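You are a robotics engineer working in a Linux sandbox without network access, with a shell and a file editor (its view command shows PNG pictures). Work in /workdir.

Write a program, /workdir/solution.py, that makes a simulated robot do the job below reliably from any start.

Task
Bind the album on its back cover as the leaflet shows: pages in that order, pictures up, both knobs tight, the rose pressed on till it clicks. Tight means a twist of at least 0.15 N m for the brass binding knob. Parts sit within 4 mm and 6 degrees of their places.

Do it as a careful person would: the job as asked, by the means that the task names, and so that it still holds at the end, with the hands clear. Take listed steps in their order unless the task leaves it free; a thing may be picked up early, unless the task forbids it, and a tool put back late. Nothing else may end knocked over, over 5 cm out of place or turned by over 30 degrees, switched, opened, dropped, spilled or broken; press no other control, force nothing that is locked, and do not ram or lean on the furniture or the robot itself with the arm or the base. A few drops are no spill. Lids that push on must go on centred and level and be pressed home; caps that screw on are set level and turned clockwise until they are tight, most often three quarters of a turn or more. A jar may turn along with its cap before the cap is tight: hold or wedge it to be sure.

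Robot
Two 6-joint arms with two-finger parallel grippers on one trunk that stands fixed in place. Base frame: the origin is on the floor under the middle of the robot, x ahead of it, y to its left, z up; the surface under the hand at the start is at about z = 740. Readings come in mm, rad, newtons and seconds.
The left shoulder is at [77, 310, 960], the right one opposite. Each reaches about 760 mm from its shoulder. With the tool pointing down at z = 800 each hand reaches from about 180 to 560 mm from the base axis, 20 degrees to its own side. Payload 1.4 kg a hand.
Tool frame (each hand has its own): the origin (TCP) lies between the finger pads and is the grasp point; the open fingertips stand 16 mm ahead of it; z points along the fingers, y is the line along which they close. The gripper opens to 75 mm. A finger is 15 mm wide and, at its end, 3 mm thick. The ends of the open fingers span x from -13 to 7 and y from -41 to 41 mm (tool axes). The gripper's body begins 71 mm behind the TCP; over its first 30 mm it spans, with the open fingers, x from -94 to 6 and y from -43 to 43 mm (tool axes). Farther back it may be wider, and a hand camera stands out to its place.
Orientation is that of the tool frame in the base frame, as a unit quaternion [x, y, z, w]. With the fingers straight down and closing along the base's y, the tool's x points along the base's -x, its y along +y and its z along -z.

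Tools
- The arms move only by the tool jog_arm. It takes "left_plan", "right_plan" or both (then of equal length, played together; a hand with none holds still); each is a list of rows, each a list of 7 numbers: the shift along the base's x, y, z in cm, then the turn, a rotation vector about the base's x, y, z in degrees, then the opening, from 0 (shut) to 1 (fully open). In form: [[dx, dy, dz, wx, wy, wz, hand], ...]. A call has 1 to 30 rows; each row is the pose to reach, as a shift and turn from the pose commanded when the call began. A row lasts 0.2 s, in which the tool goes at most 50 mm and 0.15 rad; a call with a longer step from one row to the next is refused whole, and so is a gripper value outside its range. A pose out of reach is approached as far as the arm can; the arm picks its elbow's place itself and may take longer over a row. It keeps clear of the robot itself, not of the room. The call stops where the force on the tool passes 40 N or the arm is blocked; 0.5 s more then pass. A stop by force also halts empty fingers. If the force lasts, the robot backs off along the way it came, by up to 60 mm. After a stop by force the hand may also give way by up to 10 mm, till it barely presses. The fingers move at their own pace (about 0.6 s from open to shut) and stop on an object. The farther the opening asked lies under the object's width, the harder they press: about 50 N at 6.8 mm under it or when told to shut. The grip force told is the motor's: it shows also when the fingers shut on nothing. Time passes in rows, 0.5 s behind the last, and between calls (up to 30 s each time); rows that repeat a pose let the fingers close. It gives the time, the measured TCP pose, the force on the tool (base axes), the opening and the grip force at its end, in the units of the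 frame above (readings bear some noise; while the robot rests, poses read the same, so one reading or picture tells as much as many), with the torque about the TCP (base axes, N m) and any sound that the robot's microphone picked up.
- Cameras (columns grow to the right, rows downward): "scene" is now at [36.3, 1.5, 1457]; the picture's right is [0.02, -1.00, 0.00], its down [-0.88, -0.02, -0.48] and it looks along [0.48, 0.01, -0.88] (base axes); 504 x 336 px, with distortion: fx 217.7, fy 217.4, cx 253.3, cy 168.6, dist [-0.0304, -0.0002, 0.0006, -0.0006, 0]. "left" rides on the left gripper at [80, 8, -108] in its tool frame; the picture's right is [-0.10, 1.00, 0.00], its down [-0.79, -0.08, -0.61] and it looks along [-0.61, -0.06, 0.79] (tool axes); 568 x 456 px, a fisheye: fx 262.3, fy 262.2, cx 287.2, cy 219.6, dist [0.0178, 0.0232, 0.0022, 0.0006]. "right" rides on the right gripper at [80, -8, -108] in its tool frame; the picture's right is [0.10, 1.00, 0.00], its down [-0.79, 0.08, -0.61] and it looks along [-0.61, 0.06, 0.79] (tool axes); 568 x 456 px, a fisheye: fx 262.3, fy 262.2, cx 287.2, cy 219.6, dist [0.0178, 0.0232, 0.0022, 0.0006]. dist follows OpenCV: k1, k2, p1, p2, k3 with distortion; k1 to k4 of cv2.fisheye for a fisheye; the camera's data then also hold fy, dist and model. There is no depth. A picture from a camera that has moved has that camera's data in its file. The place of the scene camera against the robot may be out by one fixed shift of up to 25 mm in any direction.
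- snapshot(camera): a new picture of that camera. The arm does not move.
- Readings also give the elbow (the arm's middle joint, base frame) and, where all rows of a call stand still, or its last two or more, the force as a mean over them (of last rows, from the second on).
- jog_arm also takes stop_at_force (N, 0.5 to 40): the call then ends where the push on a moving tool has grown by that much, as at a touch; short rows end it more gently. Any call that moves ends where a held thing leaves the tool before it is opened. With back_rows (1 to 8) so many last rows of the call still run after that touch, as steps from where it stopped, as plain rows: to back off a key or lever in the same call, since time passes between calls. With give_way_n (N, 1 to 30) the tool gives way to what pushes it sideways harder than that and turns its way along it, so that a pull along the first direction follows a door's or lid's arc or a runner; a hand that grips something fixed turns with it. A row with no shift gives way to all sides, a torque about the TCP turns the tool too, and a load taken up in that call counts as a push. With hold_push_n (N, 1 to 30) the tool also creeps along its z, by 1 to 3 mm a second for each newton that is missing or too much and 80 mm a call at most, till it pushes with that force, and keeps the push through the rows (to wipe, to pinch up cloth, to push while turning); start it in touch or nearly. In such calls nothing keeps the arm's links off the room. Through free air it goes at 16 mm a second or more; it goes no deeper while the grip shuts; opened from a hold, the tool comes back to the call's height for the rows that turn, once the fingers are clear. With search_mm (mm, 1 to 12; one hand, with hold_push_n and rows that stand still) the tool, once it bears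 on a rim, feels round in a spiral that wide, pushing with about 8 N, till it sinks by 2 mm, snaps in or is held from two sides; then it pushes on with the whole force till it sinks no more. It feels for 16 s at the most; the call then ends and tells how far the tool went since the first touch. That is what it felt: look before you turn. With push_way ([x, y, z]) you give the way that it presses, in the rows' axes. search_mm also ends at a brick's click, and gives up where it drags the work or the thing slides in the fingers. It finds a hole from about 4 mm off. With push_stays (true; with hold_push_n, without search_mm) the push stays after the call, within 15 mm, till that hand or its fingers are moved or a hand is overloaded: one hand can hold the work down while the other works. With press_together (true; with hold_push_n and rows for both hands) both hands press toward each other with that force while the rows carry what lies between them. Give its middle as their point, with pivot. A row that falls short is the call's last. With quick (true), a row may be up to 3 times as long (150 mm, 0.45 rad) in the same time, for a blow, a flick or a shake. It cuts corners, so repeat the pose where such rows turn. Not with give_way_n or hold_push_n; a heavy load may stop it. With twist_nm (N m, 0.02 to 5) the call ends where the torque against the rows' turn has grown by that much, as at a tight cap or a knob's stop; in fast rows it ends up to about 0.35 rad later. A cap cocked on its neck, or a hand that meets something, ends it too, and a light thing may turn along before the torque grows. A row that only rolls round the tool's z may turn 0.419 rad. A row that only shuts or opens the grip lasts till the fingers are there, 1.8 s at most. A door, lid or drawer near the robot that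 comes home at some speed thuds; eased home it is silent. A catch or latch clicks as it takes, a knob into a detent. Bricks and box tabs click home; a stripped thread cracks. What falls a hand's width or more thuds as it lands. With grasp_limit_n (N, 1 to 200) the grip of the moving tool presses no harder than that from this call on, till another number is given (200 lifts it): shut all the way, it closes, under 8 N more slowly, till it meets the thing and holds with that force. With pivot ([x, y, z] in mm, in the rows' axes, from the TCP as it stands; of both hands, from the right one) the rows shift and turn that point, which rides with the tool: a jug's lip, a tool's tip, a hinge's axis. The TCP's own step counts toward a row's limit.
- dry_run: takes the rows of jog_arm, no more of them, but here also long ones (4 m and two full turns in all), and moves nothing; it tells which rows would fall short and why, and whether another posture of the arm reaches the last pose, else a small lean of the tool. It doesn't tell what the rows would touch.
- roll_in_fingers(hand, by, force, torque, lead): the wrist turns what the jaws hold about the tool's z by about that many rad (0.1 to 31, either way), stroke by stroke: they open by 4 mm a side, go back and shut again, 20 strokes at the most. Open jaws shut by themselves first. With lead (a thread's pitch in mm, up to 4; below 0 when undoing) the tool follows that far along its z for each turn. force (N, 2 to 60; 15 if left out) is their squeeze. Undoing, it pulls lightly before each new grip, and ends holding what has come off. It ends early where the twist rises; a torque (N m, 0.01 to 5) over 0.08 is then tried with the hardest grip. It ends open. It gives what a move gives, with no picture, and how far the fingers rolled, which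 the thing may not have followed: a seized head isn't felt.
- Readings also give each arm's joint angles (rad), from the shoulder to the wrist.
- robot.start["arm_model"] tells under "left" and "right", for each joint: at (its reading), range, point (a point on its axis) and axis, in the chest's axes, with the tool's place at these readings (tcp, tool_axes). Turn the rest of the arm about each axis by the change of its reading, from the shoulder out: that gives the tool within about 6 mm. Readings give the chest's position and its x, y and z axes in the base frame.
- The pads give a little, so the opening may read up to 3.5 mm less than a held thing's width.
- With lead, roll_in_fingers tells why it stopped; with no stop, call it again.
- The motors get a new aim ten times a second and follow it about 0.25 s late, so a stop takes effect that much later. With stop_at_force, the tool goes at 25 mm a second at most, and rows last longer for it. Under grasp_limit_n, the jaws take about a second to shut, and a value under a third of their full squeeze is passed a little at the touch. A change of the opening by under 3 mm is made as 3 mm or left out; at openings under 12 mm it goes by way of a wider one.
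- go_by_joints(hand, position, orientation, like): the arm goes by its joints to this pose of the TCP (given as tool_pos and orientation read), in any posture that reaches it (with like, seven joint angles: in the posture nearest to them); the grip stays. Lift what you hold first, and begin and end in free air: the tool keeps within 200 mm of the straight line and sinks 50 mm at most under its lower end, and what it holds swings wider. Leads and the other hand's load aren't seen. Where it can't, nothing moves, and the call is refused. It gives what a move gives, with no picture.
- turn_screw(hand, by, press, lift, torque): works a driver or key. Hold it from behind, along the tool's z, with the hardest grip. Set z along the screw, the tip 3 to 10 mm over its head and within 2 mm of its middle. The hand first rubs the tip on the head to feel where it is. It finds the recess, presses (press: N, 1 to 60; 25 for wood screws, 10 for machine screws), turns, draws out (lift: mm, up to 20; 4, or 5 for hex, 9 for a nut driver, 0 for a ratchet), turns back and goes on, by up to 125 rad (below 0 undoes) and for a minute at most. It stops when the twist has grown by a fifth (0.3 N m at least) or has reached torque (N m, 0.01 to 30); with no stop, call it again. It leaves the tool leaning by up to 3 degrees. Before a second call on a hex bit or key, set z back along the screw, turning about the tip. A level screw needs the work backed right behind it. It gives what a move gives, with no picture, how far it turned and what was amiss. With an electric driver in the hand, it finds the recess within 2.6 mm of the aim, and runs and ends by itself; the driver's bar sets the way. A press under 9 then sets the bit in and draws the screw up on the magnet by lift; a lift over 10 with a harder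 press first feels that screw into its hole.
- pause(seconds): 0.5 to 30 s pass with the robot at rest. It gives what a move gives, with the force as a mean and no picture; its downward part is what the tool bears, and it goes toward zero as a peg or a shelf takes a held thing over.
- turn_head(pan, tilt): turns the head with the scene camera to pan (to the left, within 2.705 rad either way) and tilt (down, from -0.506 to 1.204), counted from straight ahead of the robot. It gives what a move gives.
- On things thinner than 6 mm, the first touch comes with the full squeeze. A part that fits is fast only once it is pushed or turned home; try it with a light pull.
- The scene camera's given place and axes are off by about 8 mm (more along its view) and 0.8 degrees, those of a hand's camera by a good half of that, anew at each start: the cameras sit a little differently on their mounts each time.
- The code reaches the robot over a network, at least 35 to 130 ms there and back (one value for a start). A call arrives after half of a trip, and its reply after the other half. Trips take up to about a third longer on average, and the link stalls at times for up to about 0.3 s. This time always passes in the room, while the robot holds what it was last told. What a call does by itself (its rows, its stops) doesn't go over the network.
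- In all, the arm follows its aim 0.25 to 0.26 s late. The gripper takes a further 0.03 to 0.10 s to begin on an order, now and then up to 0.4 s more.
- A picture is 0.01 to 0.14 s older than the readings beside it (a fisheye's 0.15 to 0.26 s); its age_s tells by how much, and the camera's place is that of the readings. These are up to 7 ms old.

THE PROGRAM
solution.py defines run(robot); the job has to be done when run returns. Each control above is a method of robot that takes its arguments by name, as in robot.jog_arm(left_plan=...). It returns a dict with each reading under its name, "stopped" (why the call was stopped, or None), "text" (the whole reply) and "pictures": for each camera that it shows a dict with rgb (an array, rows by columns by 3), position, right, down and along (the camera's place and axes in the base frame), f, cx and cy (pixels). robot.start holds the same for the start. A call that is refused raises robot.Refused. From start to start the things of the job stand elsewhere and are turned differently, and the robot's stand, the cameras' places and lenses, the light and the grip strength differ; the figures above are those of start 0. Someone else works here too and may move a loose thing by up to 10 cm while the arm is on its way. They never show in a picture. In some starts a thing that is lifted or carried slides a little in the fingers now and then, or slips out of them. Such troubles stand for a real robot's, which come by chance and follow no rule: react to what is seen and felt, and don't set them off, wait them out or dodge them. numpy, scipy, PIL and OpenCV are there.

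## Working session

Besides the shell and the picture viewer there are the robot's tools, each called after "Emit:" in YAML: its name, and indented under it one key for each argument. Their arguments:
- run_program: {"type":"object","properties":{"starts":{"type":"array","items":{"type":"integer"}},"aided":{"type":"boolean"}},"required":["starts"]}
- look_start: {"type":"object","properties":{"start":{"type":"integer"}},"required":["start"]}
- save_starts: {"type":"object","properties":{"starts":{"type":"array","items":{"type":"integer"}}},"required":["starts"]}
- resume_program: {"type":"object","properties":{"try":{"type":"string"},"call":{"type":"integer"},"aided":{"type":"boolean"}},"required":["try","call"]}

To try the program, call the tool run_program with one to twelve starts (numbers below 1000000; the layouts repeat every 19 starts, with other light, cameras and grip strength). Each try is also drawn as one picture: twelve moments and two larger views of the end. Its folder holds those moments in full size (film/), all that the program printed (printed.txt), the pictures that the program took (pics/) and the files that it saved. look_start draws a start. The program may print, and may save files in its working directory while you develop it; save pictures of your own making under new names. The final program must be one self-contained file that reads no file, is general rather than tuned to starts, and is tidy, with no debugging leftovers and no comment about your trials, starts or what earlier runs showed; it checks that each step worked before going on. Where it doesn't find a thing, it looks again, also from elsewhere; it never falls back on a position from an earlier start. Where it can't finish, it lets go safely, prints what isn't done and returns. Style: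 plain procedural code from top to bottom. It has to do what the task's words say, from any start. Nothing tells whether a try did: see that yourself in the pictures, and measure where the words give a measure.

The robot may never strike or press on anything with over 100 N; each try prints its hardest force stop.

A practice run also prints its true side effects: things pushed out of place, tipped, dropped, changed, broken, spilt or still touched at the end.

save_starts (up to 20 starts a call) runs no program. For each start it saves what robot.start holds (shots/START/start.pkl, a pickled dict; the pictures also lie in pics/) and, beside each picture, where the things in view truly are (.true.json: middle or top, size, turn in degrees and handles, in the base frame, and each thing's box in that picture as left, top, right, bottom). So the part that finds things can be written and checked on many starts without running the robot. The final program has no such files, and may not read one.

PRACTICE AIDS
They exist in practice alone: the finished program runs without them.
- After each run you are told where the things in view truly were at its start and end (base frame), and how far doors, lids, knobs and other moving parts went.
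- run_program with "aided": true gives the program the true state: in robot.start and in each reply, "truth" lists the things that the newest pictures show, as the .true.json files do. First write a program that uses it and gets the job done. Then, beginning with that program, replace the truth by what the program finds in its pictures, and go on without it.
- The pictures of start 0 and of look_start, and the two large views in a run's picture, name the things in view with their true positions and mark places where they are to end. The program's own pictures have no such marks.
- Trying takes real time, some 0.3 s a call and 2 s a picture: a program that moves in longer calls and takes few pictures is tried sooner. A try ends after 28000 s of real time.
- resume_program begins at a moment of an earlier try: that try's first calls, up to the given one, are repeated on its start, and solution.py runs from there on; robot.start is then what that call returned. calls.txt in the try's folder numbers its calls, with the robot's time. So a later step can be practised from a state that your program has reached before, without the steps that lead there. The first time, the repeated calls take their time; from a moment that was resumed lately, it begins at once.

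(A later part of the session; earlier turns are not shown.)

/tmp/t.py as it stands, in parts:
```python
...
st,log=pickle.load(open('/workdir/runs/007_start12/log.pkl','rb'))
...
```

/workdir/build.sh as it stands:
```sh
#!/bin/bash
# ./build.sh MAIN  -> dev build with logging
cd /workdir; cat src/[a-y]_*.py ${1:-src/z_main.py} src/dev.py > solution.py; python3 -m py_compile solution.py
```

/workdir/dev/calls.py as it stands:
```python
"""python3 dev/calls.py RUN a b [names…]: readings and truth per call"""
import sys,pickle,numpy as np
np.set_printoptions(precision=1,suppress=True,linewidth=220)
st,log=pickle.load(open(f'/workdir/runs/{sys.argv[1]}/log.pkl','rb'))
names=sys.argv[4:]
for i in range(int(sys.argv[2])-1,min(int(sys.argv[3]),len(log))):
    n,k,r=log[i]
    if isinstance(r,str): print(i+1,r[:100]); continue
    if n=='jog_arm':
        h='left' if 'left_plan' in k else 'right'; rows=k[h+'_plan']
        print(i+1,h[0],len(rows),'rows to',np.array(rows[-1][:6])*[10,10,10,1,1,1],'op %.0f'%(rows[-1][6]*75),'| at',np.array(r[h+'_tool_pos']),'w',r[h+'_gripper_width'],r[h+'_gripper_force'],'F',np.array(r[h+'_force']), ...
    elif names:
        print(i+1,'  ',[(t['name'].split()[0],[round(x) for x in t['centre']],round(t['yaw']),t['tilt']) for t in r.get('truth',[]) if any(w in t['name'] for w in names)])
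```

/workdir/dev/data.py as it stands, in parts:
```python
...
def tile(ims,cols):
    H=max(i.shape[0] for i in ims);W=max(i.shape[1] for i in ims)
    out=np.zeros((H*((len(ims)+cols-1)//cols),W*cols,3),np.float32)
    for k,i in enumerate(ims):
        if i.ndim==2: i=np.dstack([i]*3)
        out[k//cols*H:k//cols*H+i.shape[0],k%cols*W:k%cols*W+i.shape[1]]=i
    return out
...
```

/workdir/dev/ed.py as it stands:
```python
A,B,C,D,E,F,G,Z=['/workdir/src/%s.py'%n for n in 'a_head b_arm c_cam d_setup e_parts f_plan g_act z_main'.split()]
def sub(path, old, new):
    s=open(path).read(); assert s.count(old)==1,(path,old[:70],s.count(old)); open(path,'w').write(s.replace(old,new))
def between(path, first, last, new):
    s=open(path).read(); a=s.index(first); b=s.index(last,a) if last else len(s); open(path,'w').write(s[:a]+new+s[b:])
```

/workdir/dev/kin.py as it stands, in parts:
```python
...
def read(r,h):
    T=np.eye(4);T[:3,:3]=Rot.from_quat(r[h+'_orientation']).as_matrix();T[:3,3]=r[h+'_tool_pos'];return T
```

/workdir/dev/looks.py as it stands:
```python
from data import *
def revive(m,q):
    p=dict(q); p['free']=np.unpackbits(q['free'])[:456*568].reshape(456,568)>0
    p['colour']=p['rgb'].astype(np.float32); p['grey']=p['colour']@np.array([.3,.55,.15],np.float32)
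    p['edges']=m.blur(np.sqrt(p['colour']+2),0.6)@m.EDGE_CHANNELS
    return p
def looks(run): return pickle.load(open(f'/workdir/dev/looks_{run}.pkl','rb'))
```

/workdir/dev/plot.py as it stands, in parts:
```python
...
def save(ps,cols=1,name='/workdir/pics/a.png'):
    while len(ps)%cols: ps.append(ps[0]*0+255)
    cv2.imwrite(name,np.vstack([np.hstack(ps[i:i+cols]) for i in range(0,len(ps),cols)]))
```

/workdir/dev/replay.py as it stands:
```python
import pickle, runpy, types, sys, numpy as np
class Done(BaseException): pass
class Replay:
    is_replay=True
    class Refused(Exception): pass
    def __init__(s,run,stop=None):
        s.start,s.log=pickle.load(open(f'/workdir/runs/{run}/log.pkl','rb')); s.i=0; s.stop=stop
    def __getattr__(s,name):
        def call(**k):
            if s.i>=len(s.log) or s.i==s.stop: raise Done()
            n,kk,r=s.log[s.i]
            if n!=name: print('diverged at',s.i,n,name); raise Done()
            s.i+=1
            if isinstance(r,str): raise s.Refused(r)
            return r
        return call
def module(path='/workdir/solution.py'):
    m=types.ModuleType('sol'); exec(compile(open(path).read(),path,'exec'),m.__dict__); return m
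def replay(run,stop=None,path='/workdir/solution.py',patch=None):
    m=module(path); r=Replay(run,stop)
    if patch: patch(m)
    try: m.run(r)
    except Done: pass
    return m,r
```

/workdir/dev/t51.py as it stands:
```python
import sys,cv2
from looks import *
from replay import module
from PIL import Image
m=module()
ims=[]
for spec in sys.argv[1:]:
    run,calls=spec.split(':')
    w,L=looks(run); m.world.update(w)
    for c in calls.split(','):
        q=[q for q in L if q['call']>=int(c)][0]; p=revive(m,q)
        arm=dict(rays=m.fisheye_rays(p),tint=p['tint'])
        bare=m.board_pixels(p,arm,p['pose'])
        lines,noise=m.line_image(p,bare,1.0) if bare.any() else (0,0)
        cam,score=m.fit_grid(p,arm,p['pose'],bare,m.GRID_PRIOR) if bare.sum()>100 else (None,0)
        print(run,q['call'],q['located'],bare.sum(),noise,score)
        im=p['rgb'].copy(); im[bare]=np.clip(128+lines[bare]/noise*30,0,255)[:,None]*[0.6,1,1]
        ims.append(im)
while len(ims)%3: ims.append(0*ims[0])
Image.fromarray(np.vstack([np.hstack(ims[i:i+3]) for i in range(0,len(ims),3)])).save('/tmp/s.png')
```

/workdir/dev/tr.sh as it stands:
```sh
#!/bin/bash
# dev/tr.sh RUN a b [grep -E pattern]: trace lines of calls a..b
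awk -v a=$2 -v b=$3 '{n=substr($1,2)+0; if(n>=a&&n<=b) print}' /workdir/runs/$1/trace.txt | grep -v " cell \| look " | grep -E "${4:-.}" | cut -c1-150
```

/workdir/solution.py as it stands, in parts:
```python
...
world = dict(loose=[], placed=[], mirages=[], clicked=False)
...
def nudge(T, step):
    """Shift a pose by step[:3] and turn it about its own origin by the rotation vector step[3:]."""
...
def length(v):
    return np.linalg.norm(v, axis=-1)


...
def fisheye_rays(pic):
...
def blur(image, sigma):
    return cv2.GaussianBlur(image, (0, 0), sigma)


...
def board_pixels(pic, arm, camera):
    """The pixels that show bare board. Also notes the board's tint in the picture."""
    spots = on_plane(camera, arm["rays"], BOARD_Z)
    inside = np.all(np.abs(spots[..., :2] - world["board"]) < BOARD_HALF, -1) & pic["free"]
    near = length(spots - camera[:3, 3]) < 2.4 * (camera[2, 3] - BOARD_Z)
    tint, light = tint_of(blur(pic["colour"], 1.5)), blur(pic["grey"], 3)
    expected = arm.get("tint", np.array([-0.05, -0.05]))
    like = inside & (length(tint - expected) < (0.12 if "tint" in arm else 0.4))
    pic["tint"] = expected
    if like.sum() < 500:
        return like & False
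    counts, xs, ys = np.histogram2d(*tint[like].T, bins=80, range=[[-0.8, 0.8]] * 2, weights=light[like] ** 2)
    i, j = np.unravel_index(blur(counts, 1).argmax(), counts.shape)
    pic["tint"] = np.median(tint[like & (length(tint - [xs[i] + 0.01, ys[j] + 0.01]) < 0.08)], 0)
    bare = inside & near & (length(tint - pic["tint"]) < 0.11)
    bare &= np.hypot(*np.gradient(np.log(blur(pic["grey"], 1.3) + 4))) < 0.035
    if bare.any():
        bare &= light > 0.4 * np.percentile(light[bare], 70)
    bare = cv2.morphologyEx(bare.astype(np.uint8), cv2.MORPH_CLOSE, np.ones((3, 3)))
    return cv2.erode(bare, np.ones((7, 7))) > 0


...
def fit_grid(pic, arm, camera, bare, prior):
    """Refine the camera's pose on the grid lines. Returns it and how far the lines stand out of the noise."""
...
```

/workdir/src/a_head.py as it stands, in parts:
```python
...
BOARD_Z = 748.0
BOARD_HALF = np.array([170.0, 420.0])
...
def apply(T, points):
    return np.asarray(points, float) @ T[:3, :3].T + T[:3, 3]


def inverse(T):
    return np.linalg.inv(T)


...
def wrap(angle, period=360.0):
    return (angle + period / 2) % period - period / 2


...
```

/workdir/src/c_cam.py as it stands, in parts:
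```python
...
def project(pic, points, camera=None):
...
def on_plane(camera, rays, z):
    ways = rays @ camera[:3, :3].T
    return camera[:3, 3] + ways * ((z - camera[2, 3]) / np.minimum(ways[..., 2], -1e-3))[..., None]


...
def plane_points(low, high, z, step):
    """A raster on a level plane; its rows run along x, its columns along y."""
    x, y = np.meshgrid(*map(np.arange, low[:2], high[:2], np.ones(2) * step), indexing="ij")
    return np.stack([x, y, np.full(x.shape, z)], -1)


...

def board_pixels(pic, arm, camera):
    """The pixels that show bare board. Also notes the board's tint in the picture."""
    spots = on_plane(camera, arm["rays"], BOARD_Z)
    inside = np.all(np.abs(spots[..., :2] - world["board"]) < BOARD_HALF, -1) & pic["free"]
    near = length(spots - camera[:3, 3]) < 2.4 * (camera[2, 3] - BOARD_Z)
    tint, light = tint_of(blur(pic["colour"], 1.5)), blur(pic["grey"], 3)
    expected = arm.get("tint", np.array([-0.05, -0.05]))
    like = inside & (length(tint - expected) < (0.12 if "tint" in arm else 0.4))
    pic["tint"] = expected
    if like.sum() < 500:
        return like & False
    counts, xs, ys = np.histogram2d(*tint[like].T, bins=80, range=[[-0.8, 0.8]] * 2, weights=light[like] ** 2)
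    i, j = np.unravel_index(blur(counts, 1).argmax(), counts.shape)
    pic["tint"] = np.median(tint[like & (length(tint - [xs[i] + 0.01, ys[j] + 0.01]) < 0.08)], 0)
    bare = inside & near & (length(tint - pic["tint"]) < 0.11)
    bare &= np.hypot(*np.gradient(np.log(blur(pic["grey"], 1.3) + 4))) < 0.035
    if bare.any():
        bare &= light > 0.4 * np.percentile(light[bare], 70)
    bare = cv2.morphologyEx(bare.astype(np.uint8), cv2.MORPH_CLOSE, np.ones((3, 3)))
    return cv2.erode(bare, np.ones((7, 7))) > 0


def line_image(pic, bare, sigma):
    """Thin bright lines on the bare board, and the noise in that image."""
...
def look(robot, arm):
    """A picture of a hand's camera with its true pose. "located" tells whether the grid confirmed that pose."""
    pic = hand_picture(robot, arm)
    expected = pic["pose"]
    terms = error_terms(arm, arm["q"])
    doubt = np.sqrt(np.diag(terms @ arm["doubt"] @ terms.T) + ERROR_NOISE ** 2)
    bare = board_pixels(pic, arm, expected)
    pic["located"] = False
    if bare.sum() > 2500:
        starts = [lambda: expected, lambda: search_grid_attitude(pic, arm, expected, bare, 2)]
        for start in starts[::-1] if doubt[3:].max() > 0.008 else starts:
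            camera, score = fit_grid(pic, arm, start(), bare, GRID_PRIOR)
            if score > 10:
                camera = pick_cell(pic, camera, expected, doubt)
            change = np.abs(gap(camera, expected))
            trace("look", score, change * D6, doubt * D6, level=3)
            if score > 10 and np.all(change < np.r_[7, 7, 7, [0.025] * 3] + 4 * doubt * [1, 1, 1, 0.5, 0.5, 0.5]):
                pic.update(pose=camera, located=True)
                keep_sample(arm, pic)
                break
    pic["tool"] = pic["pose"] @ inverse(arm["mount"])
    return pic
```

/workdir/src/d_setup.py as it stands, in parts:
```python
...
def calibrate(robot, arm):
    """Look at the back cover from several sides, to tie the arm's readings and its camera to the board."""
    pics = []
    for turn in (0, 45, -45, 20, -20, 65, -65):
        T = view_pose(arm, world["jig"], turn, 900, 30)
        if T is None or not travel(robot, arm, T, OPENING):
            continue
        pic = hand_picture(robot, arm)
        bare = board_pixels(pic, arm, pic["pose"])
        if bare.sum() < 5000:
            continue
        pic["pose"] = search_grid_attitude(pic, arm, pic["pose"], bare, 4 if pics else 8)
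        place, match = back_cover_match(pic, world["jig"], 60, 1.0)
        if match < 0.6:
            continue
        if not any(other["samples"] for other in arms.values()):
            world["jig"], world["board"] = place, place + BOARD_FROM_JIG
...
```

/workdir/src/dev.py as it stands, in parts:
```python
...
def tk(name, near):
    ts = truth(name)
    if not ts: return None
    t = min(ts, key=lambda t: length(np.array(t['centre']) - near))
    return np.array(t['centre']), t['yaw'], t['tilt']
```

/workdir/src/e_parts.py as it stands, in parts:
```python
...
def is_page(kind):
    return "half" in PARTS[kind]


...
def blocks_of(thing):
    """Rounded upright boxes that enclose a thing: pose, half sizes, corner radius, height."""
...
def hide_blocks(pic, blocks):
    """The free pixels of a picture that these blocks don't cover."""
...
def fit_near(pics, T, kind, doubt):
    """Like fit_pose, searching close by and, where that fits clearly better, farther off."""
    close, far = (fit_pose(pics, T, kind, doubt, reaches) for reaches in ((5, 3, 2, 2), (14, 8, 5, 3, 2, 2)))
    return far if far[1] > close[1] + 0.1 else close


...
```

View /tmp/s.png

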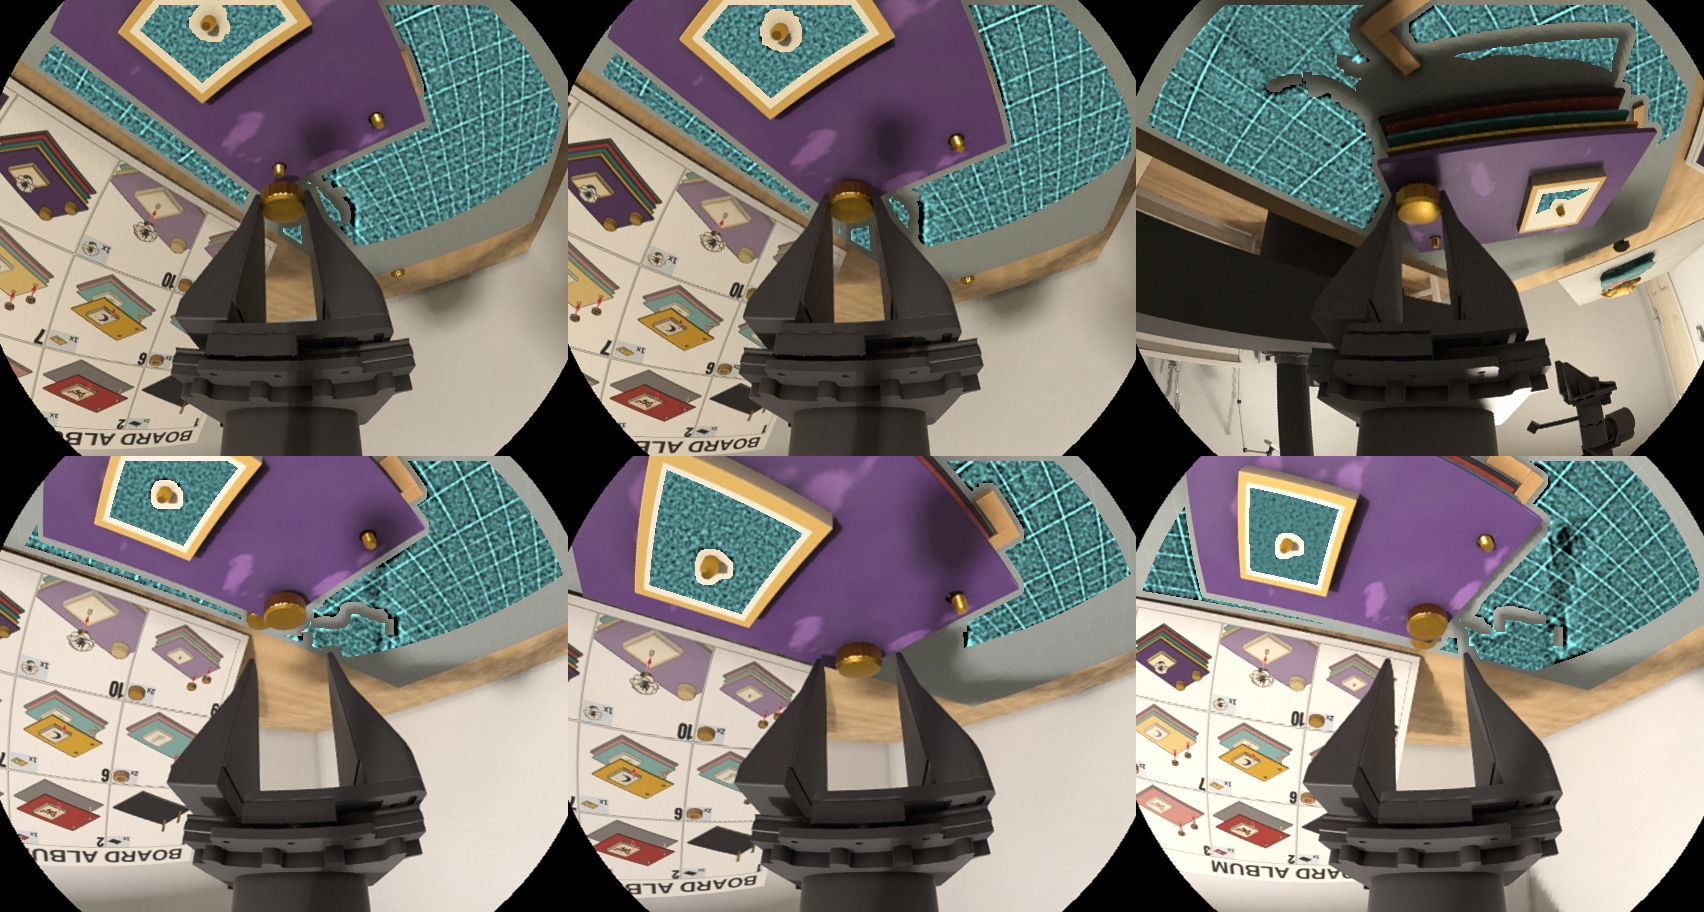

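```bash
cd /workdir/dev; cp ../solution.py /tmp/old_sol.py; python3 - <<'E'
from ed import *
sub(C,'''(0.12 if "tint" in arm else 0.4))''','''(0.06 if "tint" in arm else 0.4))''')
sub(C,'''    bare = inside & near & (length(tint - pic["tint"]) < 0.11)
    bare &= np.hypot(*np.gradient(np.log(blur(pic["grey"], 1.3) + 4))) < 0.035
    if bare.any():
        bare &= light > 0.4 * np.percentile(light[bare], 70)
''','''    usual = np.percentile(light[like], 70)
    bare = inside & near & (length((tint - pic["tint"]) * [1.7, 1]) < 0.11) & (light > 0.4 * usual) & (light < 1.5 * usual)
    bare &= np.hypot(*np.gradient(np.log(blur(pic["grey"], 1.3) + 4))) < 0.035
''')
E
cd ..; ./build.sh; cd dev; cat > t52.py <<'E'
import sys,cv2
from looks import *
from replay import module
ms=[module('/tmp/old_sol.py'),module()]
rng=np.random.default_rng(0)
for run in sys.argv[1:]:
    w,L=looks(run); R=[]
    for m in ms: m.world.update(w)
    rays={}
    for i,q in enumerate(L):
        if i%5 and q['located']: continue
        if not q['located'] and i%2: continue
        p=revive(ms[0],q); row=[q['call']]
        rays.setdefault(q['camera'],ms[0].fisheye_rays(p))
        tint=np.median([x['tint'] for x in L if x['camera']==q['camera']],0)
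        start=ms[0].nudge(q['pose'],rng.normal(size=6)*[1.5,1.5,1.5,.004,.004,.004])
        for m in ms:
            arm=dict(rays=rays[q['camera']],tint=tint)
            bare=m.board_pixels(p,arm,start)
            cam,score=m.fit_grid(p,arm,start,bare,m.GRID_PRIOR) if bare.sum()>2500 else (start,0)
            row+=[bare.sum(),score,np.linalg.norm((cam-q['pose'])[:3,3])*q['located']]
        R.append(row)
    R=np.array(R)
    print(run,len(R),'fail old/new',(R[:,2]<10).sum(),(R[:,5]<10).sum(),'weak',(R[:,2]<20).sum(),(R[:,5]<20).sum(),'median score',np.median(R[:,[2,5]],0).round(),'px ratio min',(R[:,4]/np.maximum(R[:,1],1)).min().round(2),'moved p50/max',np.median(R[:,6]).round(2),R[:,6].max().round(2),R[R[:,5]<20][:,[0,4,5]].round().tolist(),flush=True)
E
(python3 t52.py 031_start43 030_start24 030_start26 030_start19 027_start34 & python3 t52.py 031_start40 030_start30 030_start31 030_start37 027_start19; wait)
```

```text
031_start40 63 fail old/new 24 20 weak 24 20 median score [47. 47.] px ratio min 0.78 moved p50/max 0.01 1.44 [[384.0, 23593.0, 0.0], [392.0, 23539.0, 0.0], [400.0, 30238.0, 6.0], [412.0, 30009.0, 0.0], [420.0, 21880.0, 0.0], [432.0, 28374.0, 0.0], [444.0, 29982.0, 0.0], [452.0, 28730.0, 0.0], [456.0, 28901.0, 0.0], [464.0, 28915.0, 0.0], [476.0, 23677.0, 0.0], [489.0, 29062.0, 0.0], [502.0, 28324.0, 0.0], [519.0, 29153.0, 0.0], [531.0, 28277.0, 0.0], [543.0, 24328.0, 0.0], [547.0, 29227.0, 0.0], [555.0, 23935.0, 0.0], [629.0, 30907.0, 0.0], [762.0, 28202.0, 0.0]]
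031_start43 69 fail old/new 16 0 weak 16 0 median score [48. 48.] px ratio min 0.79 moved p50/max 0.01 0.46 []
030_start30 47 fail old/new 0 0 weak 2 2 median score [30. 30.] px ratio min 0.97 moved p50/max 0.03 0.28 [[55.0, 11245.0, 14.0], [65.0, 21570.0, 20.0]]
030_start24 49 fail old/new 1 1 weak 1 1 median score [47. 47.] px ratio min 0.91 moved p50/max 0.02 1.49 [[651.0, 2038.0, 0.0]]
030_start31 39 fail old/new 1 0 weak 1 0 median score [58. 58.] px ratio min 0.83 moved p50/max 0.02 0.35 []
030_start26 40 fail old/new 1 0 weak 2 0 median score [35. 36.] px ratio min 0.86 moved p50/max 0.07 2.7 []
030_start37 49 fail old/new 0 0 weak 0 0 median score [53. 53.] px ratio min 0.92 moved p50/max 0.02 0.15 []
030_start19 39 fail old/new 0 0 weak 1 1 median score [43. 44.] px ratio min 0.97 moved p50/max 0.03 0.27 [[31.0, 27218.0, 20.0]]
027_start19 68 fail old/new 1 1 weak 2 1 median score [42. 42.] px ratio min 0.88 moved p50/max 0.03 4.65 [[403.0, 41980.0, 0.0]]
027_start34 56 fail old/new 14 1 weak 14 1 median score [50. 53.] px ratio min 0.81 moved p50/max 0.02 5.98 [[343.0, 50389.0, 0.0]]
```

```bash
cd /workdir/dev; cat > t53.py <<'E'
import sys,cv2
from looks import *
from replay import module
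from PIL import Image
m=module(); m.np.set_printoptions(precision=2,suppress=True,linewidth=200)
run,c=sys.argv[1].split(':')
w,L=looks(run); m.world.update(w)
q=[q for q in L if q['call']>=int(c)][0]; pic=revive(m,q)
arm=dict(rays=m.fisheye_rays(pic),tint=pic['tint']); camera=pic['pose']
bare=m.board_pixels(pic,arm,camera)
corner = m.world["board"] - m.BOARD_HALF
spots = m.on_plane(camera, arm["rays"][bare], m.BOARD_Z)
votes = m.line_image(pic, bare, 1.0)[0][bare] * m.length(spots - camera[:3, 3]) ** -2
for axis in (0, 1):
    phase = np.bincount(((spots[:, axis] - corner[axis]) * 4 // 1).astype(int) % 80, votes, 80)
    phase = np.convolve(np.tile(phase, 3), np.hanning(13), "same")[80:160]
    print(m.wrap((phase.argmax() + 0.5) / 4, 20), (phase[::4]/np.abs(phase).max()).round(1))
ims=[]
for s in (2.2,0.9):
    lines,noise=m.line_image(pic,bare,s); print(noise, lines[bare].mean())
    im=pic['rgb'].copy(); im[bare]=np.clip(128+lines[bare]/noise*30,0,255)[:,None]*[0.6,1,1]; ims.append(im)
im=ims[-1]
g=m.plane_points(corner,corner+2*m.BOARD_HALF+1,m.BOARD_Z,20).reshape(-1,3)
for p in m.project(pic,g): cv2.circle(im,tuple(np.round(p).astype(int)),1,(255,0,0),-1)
Image.fromarray(np.hstack(ims)).resize((1704,684)).save('/tmp/s.png')
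print(np.percentile(m.blur(pic['grey'],3)[bare],[5,30,50,70,95]))
E
python3 t53.py 031_start40:513
```

```text
-0.875 [ 0.  -0.5 -0.3 -0.1 -0.   0.   0.1  0.1  0.1  0.1 -0.  -0.1 -0.   0.  -0.1 -0.1 -0.2 -0.3  0.3  1. ]
-3.125 [-0.3 -0.2 -0.  -0.  -0.   0.   0.  -0.1 -0.  -0.1 -0.1 -0.1 -0.1 -0.2 -0.2 -0.   0.6  1.   0.2 -0.4]
0.43312585 0.020024443
0.55437404 0.0018715535
[132.99 157.69 158.83 160.44 236.76]
```

View /tmp/s.png

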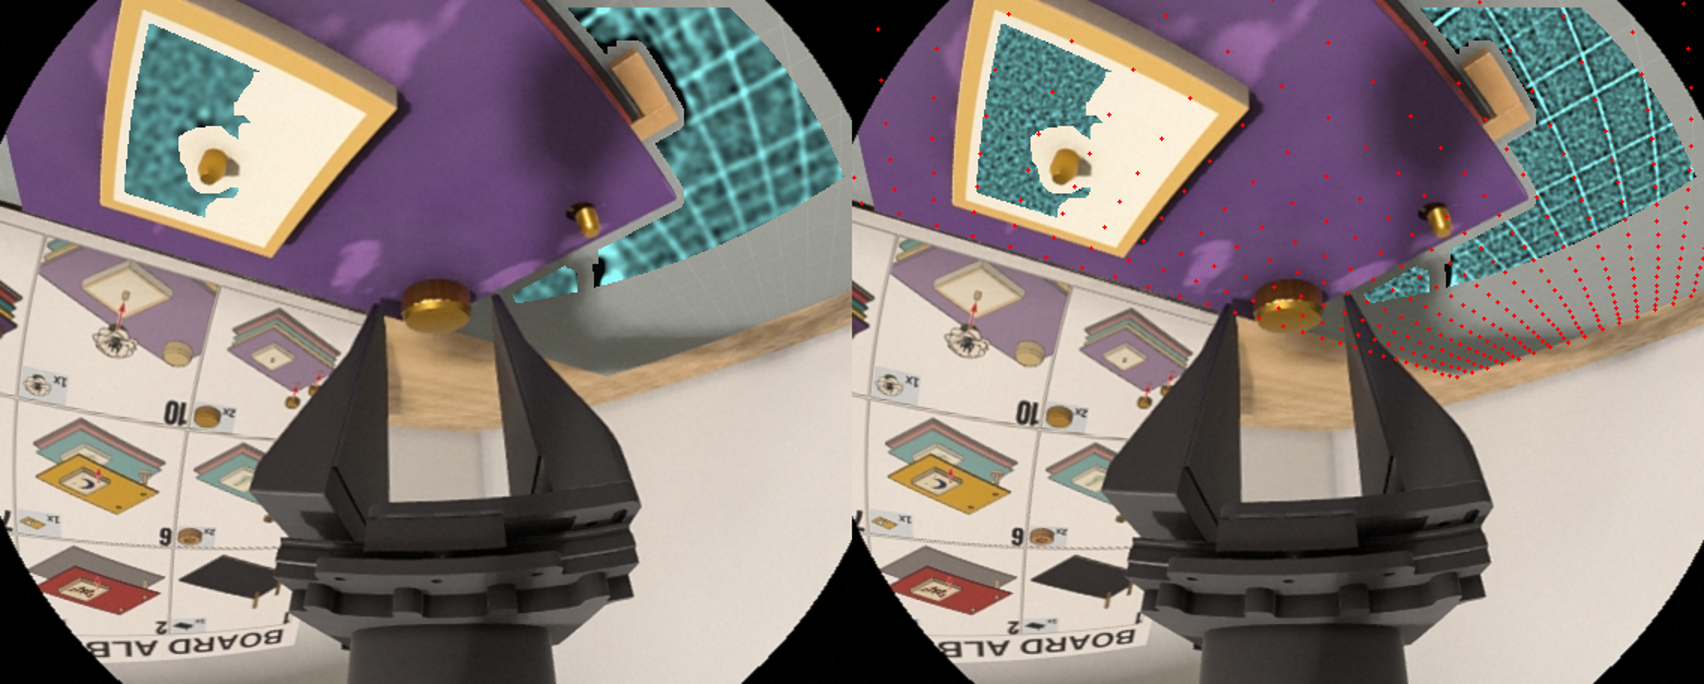

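```bash
cd /workdir/dev; python3 - <<'E'
from ed import *
sub(C,'''def board_pixels(pic, arm, camera):
    """The pixels that show bare board. Also notes the board's tint in the picture."""
    spots = on_plane(camera, arm["rays"], BOARD_Z)
    inside = np.all(np.abs(spots[..., :2] - world["board"]) < BOARD_HALF, -1) & pic["free"]
''','''def board_pixels(pic, arm):
    """The pixels that show bare board; the plaques have nearly its colour. Also notes the board's tint in the picture."""
    camera, things = pic["pose"], world["loose"] + world["placed"]
    if arm["load"]:
        things.append(dict(arm["load"], pose=camera @ inverse(arm["mount"]) @ arm["load"]["in_hand"]))
    spots = on_plane(camera, arm["rays"], BOARD_Z)
    inside = hide_blocks(pic, [blocks_of(thing)[1] for thing in things if is_page(thing["kind"])])
    inside &= np.all(np.abs(spots[..., :2] - world["board"]) < BOARD_HALF, -1)
''')
sub(C,'(light < 1.5 * usual)','(light < 1.35 * usual)')
sub(C,'bare = board_pixels(pic, arm, expected)','bare = board_pixels(pic, arm)')
s=open(D).read().replace('board_pixels(pic, arm, pic["pose"])','board_pixels(pic, arm)'); open(D,'w').write(s)
E
cd ..; ./build.sh; cd dev; python3 - <<'E'
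s=open('t52.py').read()
s=s.replace("bare=m.board_pixels(p,arm,start)","""if m is ms[1]:
                m.world.update(placed=q['placed'],loose=q['loose']); arm.update(load=q['load'],mount=m.inverse(q['tool'])@q['pose']); bare=m.board_pixels(dict(p,pose=start),arm)
            else: bare=m.board_pixels(p,arm,start)""")
open('t52.py','w').write(s)
E
(python3 t52.py 031_start43 030_start24 030_start26 030_start19 027_start34 & python3 t52.py 031_start40 030_start30 030_start31 030_start37 027_start19; wait)
```

```text
031_start40 63 fail old/new 24 0 weak 24 0 median score [47. 47.] px ratio min 0.55 moved p50/max 0.01 1.44 []
031_start43 69 fail old/new 16 0 weak 16 0 median score [48. 48.] px ratio min 0.79 moved p50/max 0.01 0.44 []
030_start30 47 fail old/new 0 0 weak 2 2 median score [30. 30.] px ratio min 0.97 moved p50/max 0.03 0.28 [[55.0, 11245.0, 14.0], [65.0, 21570.0, 20.0]]
030_start24 49 fail old/new 1 1 weak 1 1 median score [47. 47.] px ratio min 0.87 moved p50/max 0.02 1.43 [[651.0, 2038.0, 0.0]]
030_start31 39 fail old/new 1 0 weak 1 0 median score [58. 58.] px ratio min 0.83 moved p50/max 0.02 0.35 []
030_start26 40 fail old/new 1 0 weak 2 0 median score [35. 36.] px ratio min 0.86 moved p50/max 0.06 2.7 []
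030_start37 49 fail old/new 0 0 weak 0 0 median score [53. 53.] px ratio min 0.92 moved p50/max 0.02 0.15 []
030_start19 39 fail old/new 0 0 weak 1 1 median score [43. 42.] px ratio min 0.88 moved p50/max 0.03 0.27 [[31.0, 27218.0, 20.0]]
027_start34 56 fail old/new 14 1 weak 14 1 median score [50. 53.] px ratio min 0.81 moved p50/max 0.02 5.98 [[343.0, 50389.0, 0.0]]
027_start19 68 fail old/new 1 1 weak 2 1 median score [42. 42.] px ratio min 0.88 moved p50/max 0.03 4.65 [[403.0, 41980.0, 0.0]]
```

```bash
cd /workdir/dev; sed -i "s/bare=m.board_pixels(p,arm,p\['pose'\])/m.world.update(placed=q['placed'],loose=q['loose']); arm.update(load=q['load'],mount=m.inverse(q['tool'])@q['pose']); bare=m.board_pixels(p,arm)/" t51.py; python3 t51.py 027_start19:403 027_start34:343 030_start24:651; cd ..; grep -h "^\[403 " runs/027_start19/trace.txt | cut -c1-150;  grep -h "^\[343 " runs/027_start34/trace.txt | cut -c1-150
```

```text
027_start19 403 False 42155 0.71688133 0.7212366501323938
027_start34 343 True 50248 0.6435204 64.29033478776957
030_start24 651 False 1854 0.9408709 6.011591645405008
[403 581s] look 0.0 [4.15 6.34 5.18 1.2  0.74 0.49] [0.82 0.82 0.81 0.2  0.2  0.2 ]
[403 581s] cell [10.05 19.2  19.92] [0. 0. 0.]
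[403 581s] look 26.27 [3.44 1.25 2.3  0.12 0.04 2.12] [0.82 0.82 0.81 0.2  0.2  0.2 ]
[403 581s] regrip [-1.13 -0.23 -0.27  0.17  0.19  0.08] [-1.4  0.8 -0.7]
[343 430s] cell [13.01 22.8  22.83] [0. 0. 0.]
[343 430s] look 64.12 [0.23 0.05 2.64 0.24 0.44 0.04] [0.81 0.81 0.81 0.2  0.2  0.2 ]
[343 430s] load ring [-0.33 -0.14  0.23  0.02  0.07 -0.02] 0.54 0.42 True
[343 430s] peck 1 37.8 [ 2.39 -0.12] 0.46 0.2 [ 0.2 -0.3  0.1]
```

View /tmp/s.png

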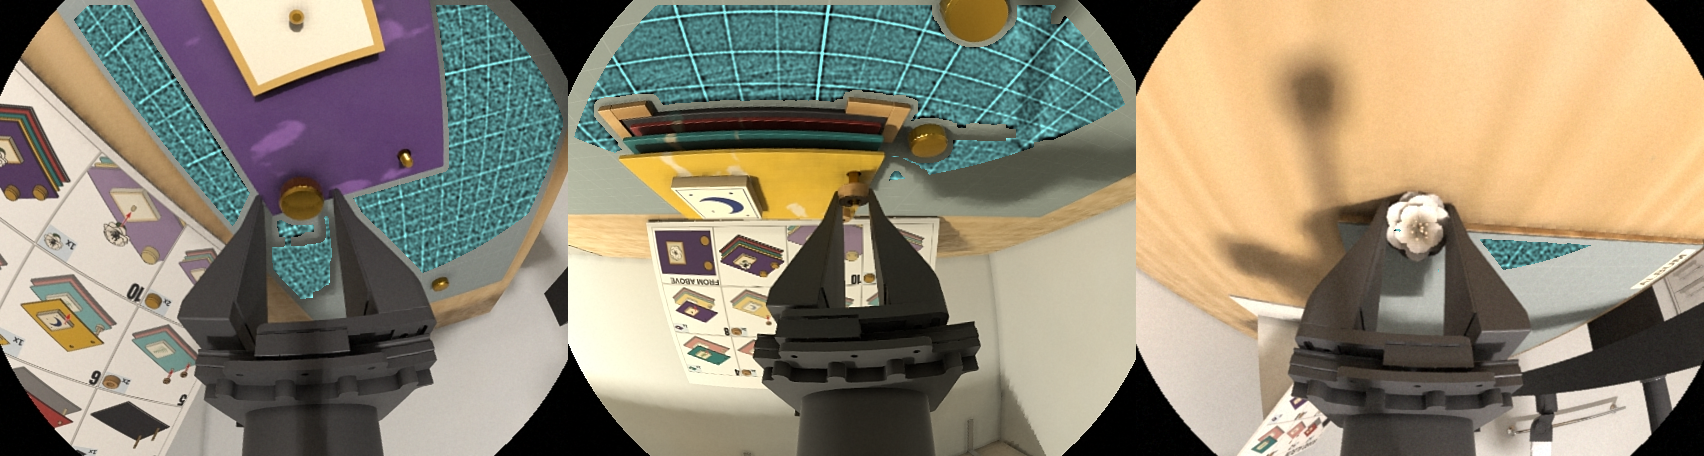

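```bash
cd /workdir; for r in runs/02[789]_* runs/03[01]_*; do awk -v r=$r '/ STEP /{k=($4=="knob")} k&&/ peck | deeper /{printf "%s%s/%s ", ($3=="deeper"?"d":""), ($3=="deeper"?$4:$5), $NF} k&&/is at knob/&&!d{printf "| "; k=0} END{print r}' $r/trace.txt | cut -c1-200; done
```

```text
46.74/1.4] | 45.48/0.3] | runs/027_start19
46.59/2.3] | runs/027_start24
46.87/0.7] | 48.98/1.7] 48.6/] 48.6/] 50.52/3.1] 50.6/4.3] 48.82/3.2] 49.06/2.5] 50.87/2.6] 50.51/4.3] 49.76/4.5] 49.74/] 49.77/2.2] 50.2/] 51.32/3.1] 51.36/6.6] 51.19/5.9] 51.18/5.4] 51.22/6.2] 51.16
46.27/3.5] | 46.95/1.9] | runs/027_start34
runs/028_start34
runs/029_start34
runs/030_start19
46.42/2.7] | 46.65/] | runs/030_start24
46.48/2.6] | 46.54/3.2] | runs/030_start26
46.73/1.4] | 46.33/3.3] | runs/030_start30
46.73/3.1] | 46.58/3.4] | runs/030_start31
46.69/3.2] | 46.65/1.5] | runs/030_start37
45.93/] | 47.21/2.7] | runs/031_start39
46.83/2.9] | 46.64/2.8] | runs/031_start40
46.87/2.9] | 46.89/3.3] | runs/031_start41
46.36/] | 46.13/2.7] | runs/031_start42
51.09/4.2] 50.38/4.6] 50.61/6.5] 50.7/] 50.43/6.2] 51.08/3.6] 50.58/7.3] 50.72/4.7] 50.62/6.1] 50.53/7.8] 50.44/5.6] 50.61/6.1] 50.63/5.2] 51.4/3.7] 51.3/] 51.11/2.1] 50.99/2.8] 51.17/1.9] d50.87/] 51
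46.56/2.3] | 46.64/2.4] | runs/031_start45
```

```bash
cd /workdir; grep -n "STEP knob" runs/027_start30/trace.txt | cut -c1-80; awk '/ STEP /{k+=($4=="knob")} k==2&&/ load | miss /{print; if(++n>10) exit}' runs/027_start30/trace.txt | cut -c1-120; dev/tr.sh 031_start42 328 340; python3 dev/calls.py 031_start42 329 338 front | cut -c1-200
```

```text
447:[292 371s] STEP knob left [10.  0.] 0.29 False [401.48 554.09 748.  ]
607:[423 547s] STEP knob left [10.  0.] 0.39 False [482.5 556.5 748. ]
732:[493 627s] STEP knob left [5. 0.] 0.19 False [383. 111. 748.]
[428 560s] grip miss [ 1.61 -1.82  2.07  0.28 -0.03 -0.48] [-0.6 -0.4  0.4]
[433 563s] load knob [ 1.13  0.19 -0.21  0.04 -0.17 -0.  ] 1.0 1.17 True
[435 569s] load knob [ 1.75  0.34 -0.28  0.01  0.02 -0.  ] 1.0 1.8 True
[437 571s] load knob [ 1.63  0.29 -0.31 -0.01  0.02  0.  ] 1.0 1.68 True
[437 571s] miss [ 0.65 -0.26  1.63] 1.15 [-0.4  0.2 -0.1]
[439 573s] load knob [ 1.59  0.12 -0.29  0.01  0.09 -0.  ] 0.97 1.62 True
[441 574s] load knob [ 1.69  0.1  -0.31  0.01  0.03 -0.  ] 1.0 1.72 True
[443 576s] load knob [ 1.66  0.19 -0.3   0.01  0.1  -0.  ] 1.0 1.69 True
[445 578s] load knob [ 1.73  0.21 -0.32  0.02  0.02 -0.  ] 1.0 1.77 True
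[447 579s] load knob [ 1.76  0.28 -0.33  0.01  0.01 -0.  ] 0.94 1.81 True
[449 581s] load knob [ 1.84  0.18 -0.33  0.01  0.09 -0.  ] 1.0 1.88 True
[328 484s] is at ring [ 0.4   0.05  0.   -0.    0.    0.  ] 0.85
[328 484s] album [0.36 0.68] 0.48 0.95
[328 484s] STEP front cover right [15.  0.] 3.68 False [ 396.  -214.5  748. ]
[330 489s] measured front cover [ 397.97 -213.35  746.97] 0.12 0.44 0.93
[332 491s] measured front cover [ 397.87 -213.09  747.3 ] -0.03 0.48 0.91
[332 491s] grip miss [-1.68  1.98  2.32 -0.73  0.1   0.18] [0.3 0.1 0.3]
[334 493s] STOPPED stopped in row 1 (right hand): the force on the tool passed its limit at 40 N (the reading
[335 493s] shut [ 0.8   0.1   1.65 -0.09 -0.73 -0.22] [-0.22 -1.7   6.71] 49.0
[337 495s] load front cover [-0.57  0.11 -0.29 -0.22 -0.67 -0.03] 0.94 1.11 True
[339 499s] load front cover [-0.57  0.43 -0.21  0.3  -0.53 -0.15] 0.87 0.69 True
329 r 17 rows to [ -72.8 -310.6  -31.6   -2.     4.4  -46.2] op 72 | at [ 391.7 -245.7  809.1] w 71.6 0.1 F [0.7 0.4 0.5] Mz -0.01   
330    [('purple', [395, -220, 757], -90, 0)]
331 r 7 rows to [  1.8   0.9 -38.1   0.1   0.4  -0.1] op 72 | at [ 395.  -245.4  772.6] w 71.6 0.2 F [0.3 0.1 0.3] Mz -0.03   
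332    [('purple', [395, -220, 757], -90, 0)]
333 r 1 rows to [-1.7  2.  -3.7 -0.7  0.1  0.2] op 72 | at [ 393.3 -243.9  769.3] w 71.6 0.0 F [-1.2 -1.   2.8] Mz 0.03   
334 r 2 rows to [0. 0. 0. 0. 0. 0.] op 0 | at [ 394.1 -243.4  770.7] w 49.0 51.6 F [-0.8 -0.5  0.2] Mz -0.01 stopped in row 1 (right hand): the force on the tool passed   
335    [('purple', [395, -220, 757], -90, 0)]
336 r 2 rows to [ 0.  0. 20.  0.  0.  0.] op 0 | at [ 390.8 -244.1  786.4] w 49.0 51.7 F [-0.5  1.3 -0.8] Mz 0.0   
337    [('purple', [393, -220, 773], -90, 0)]
338 r 17 rows to [103.6 221.9  51.6   0.5  -0.4   0.4] op 0 | at [497.4 -21.2 841.2] w 49.0 51.8 F [-3.1 -1.8 -0.5] Mz -0.01   
```

```bash
cd /workdir/dev; cat > t54.py <<'E'
import sys
from looks import *
from replay import module
m=module()
for run in sys.argv[1:]:
    w,L=looks(run); m.world.update(w); out=[]
    for q in L:
        if not q['load'] or q['load']['kind']!='knob': continue
        K=q['tool']@q['load']['in_hand']
        if m.length(m.apply(m.inverse(q['album']),K[:3,3])[:2]-m.HOLES).min()>6: continue
        cover=[t for t in q['placed'] if t['kind']=='front cover'][0]
        p=revive(m,q); T,share=m.fit_near([p],cover['pose'],'front cover',[3,3,5,2,2,2])
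        tr=[t for t in q['truth'] if 'brass' in t['name']]; tk=min(tr,key=lambda t:m.length(t['centre']-K[:3,3])); tb=[t for t in q['truth'] if 'back' in t['name']]
        out.append('%d:%.1f(%.1f,%.2f)'%(q['call'],m.apply(m.inverse(T),K[:3,3])[2]-4,tk['centre'][2]-795-(tb[0]['centre'][2]-772 if tb else 0),share))
    print(run,' '.join(out[:14]))
E
python3 t54.py 031_start43 031_start40 030_start24 027_start30
```

```text
031_start43 337:22.5(21.0,0.92) 339:7.4(5.0,0.83) 341:6.7(7.0,0.81) 343:6.7(7.0,0.83) 345:6.8(7.0,0.84) 347:6.8(7.0,0.84) 349:6.7(7.0,0.83) 351:6.6(7.0,0.82) 353:6.7(7.0,0.84) 355:6.7(7.0,0.84) 357:6.7(7.0,0.82) 359:6.6(7.0,0.84) 361:6.6(7.0,0.82) 363:6.6(7.0,0.82)
031_start40 368:30.0(29.0,0.87) 370:10.9(10.0,0.87) 372:10.9(10.0,0.92) 374:6.4(6.0,0.83) 651:22.7(22.0,0.80) 653:10.7(10.0,0.78) 655:10.0(8.0,0.80) 657:10.9(10.0,0.81) 659:6.3(6.0,0.73)
030_start24 349:26.7(26.0,0.94) 351:11.2(10.0,0.86) 353:10.8(10.0,0.84) 355:6.4(6.0,0.79) 476:29.8(29.0,0.83) 478:10.1(10.0,0.79) 480:12.3(11.0,0.77) 482:6.0(6.0,0.82)
027_start30 303:30.5(29.0,0.93) 305:10.6(10.0,0.82) 307:11.3(10.0,0.82) 309:12.6(10.0,0.93) 311:13.0(12.0,0.87) 313:10.8(10.0,0.81) 315:6.9(5.0,0.84) 435:23.8(23.0,0.79) 437:10.1(7.0,0.78) 439:8.7(5.0,0.76) 441:8.8(6.0,0.78) 443:8.9(6.0,0.80) 445:10.8(8.0,0.80) 447:10.4(8.0,0.83)
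```

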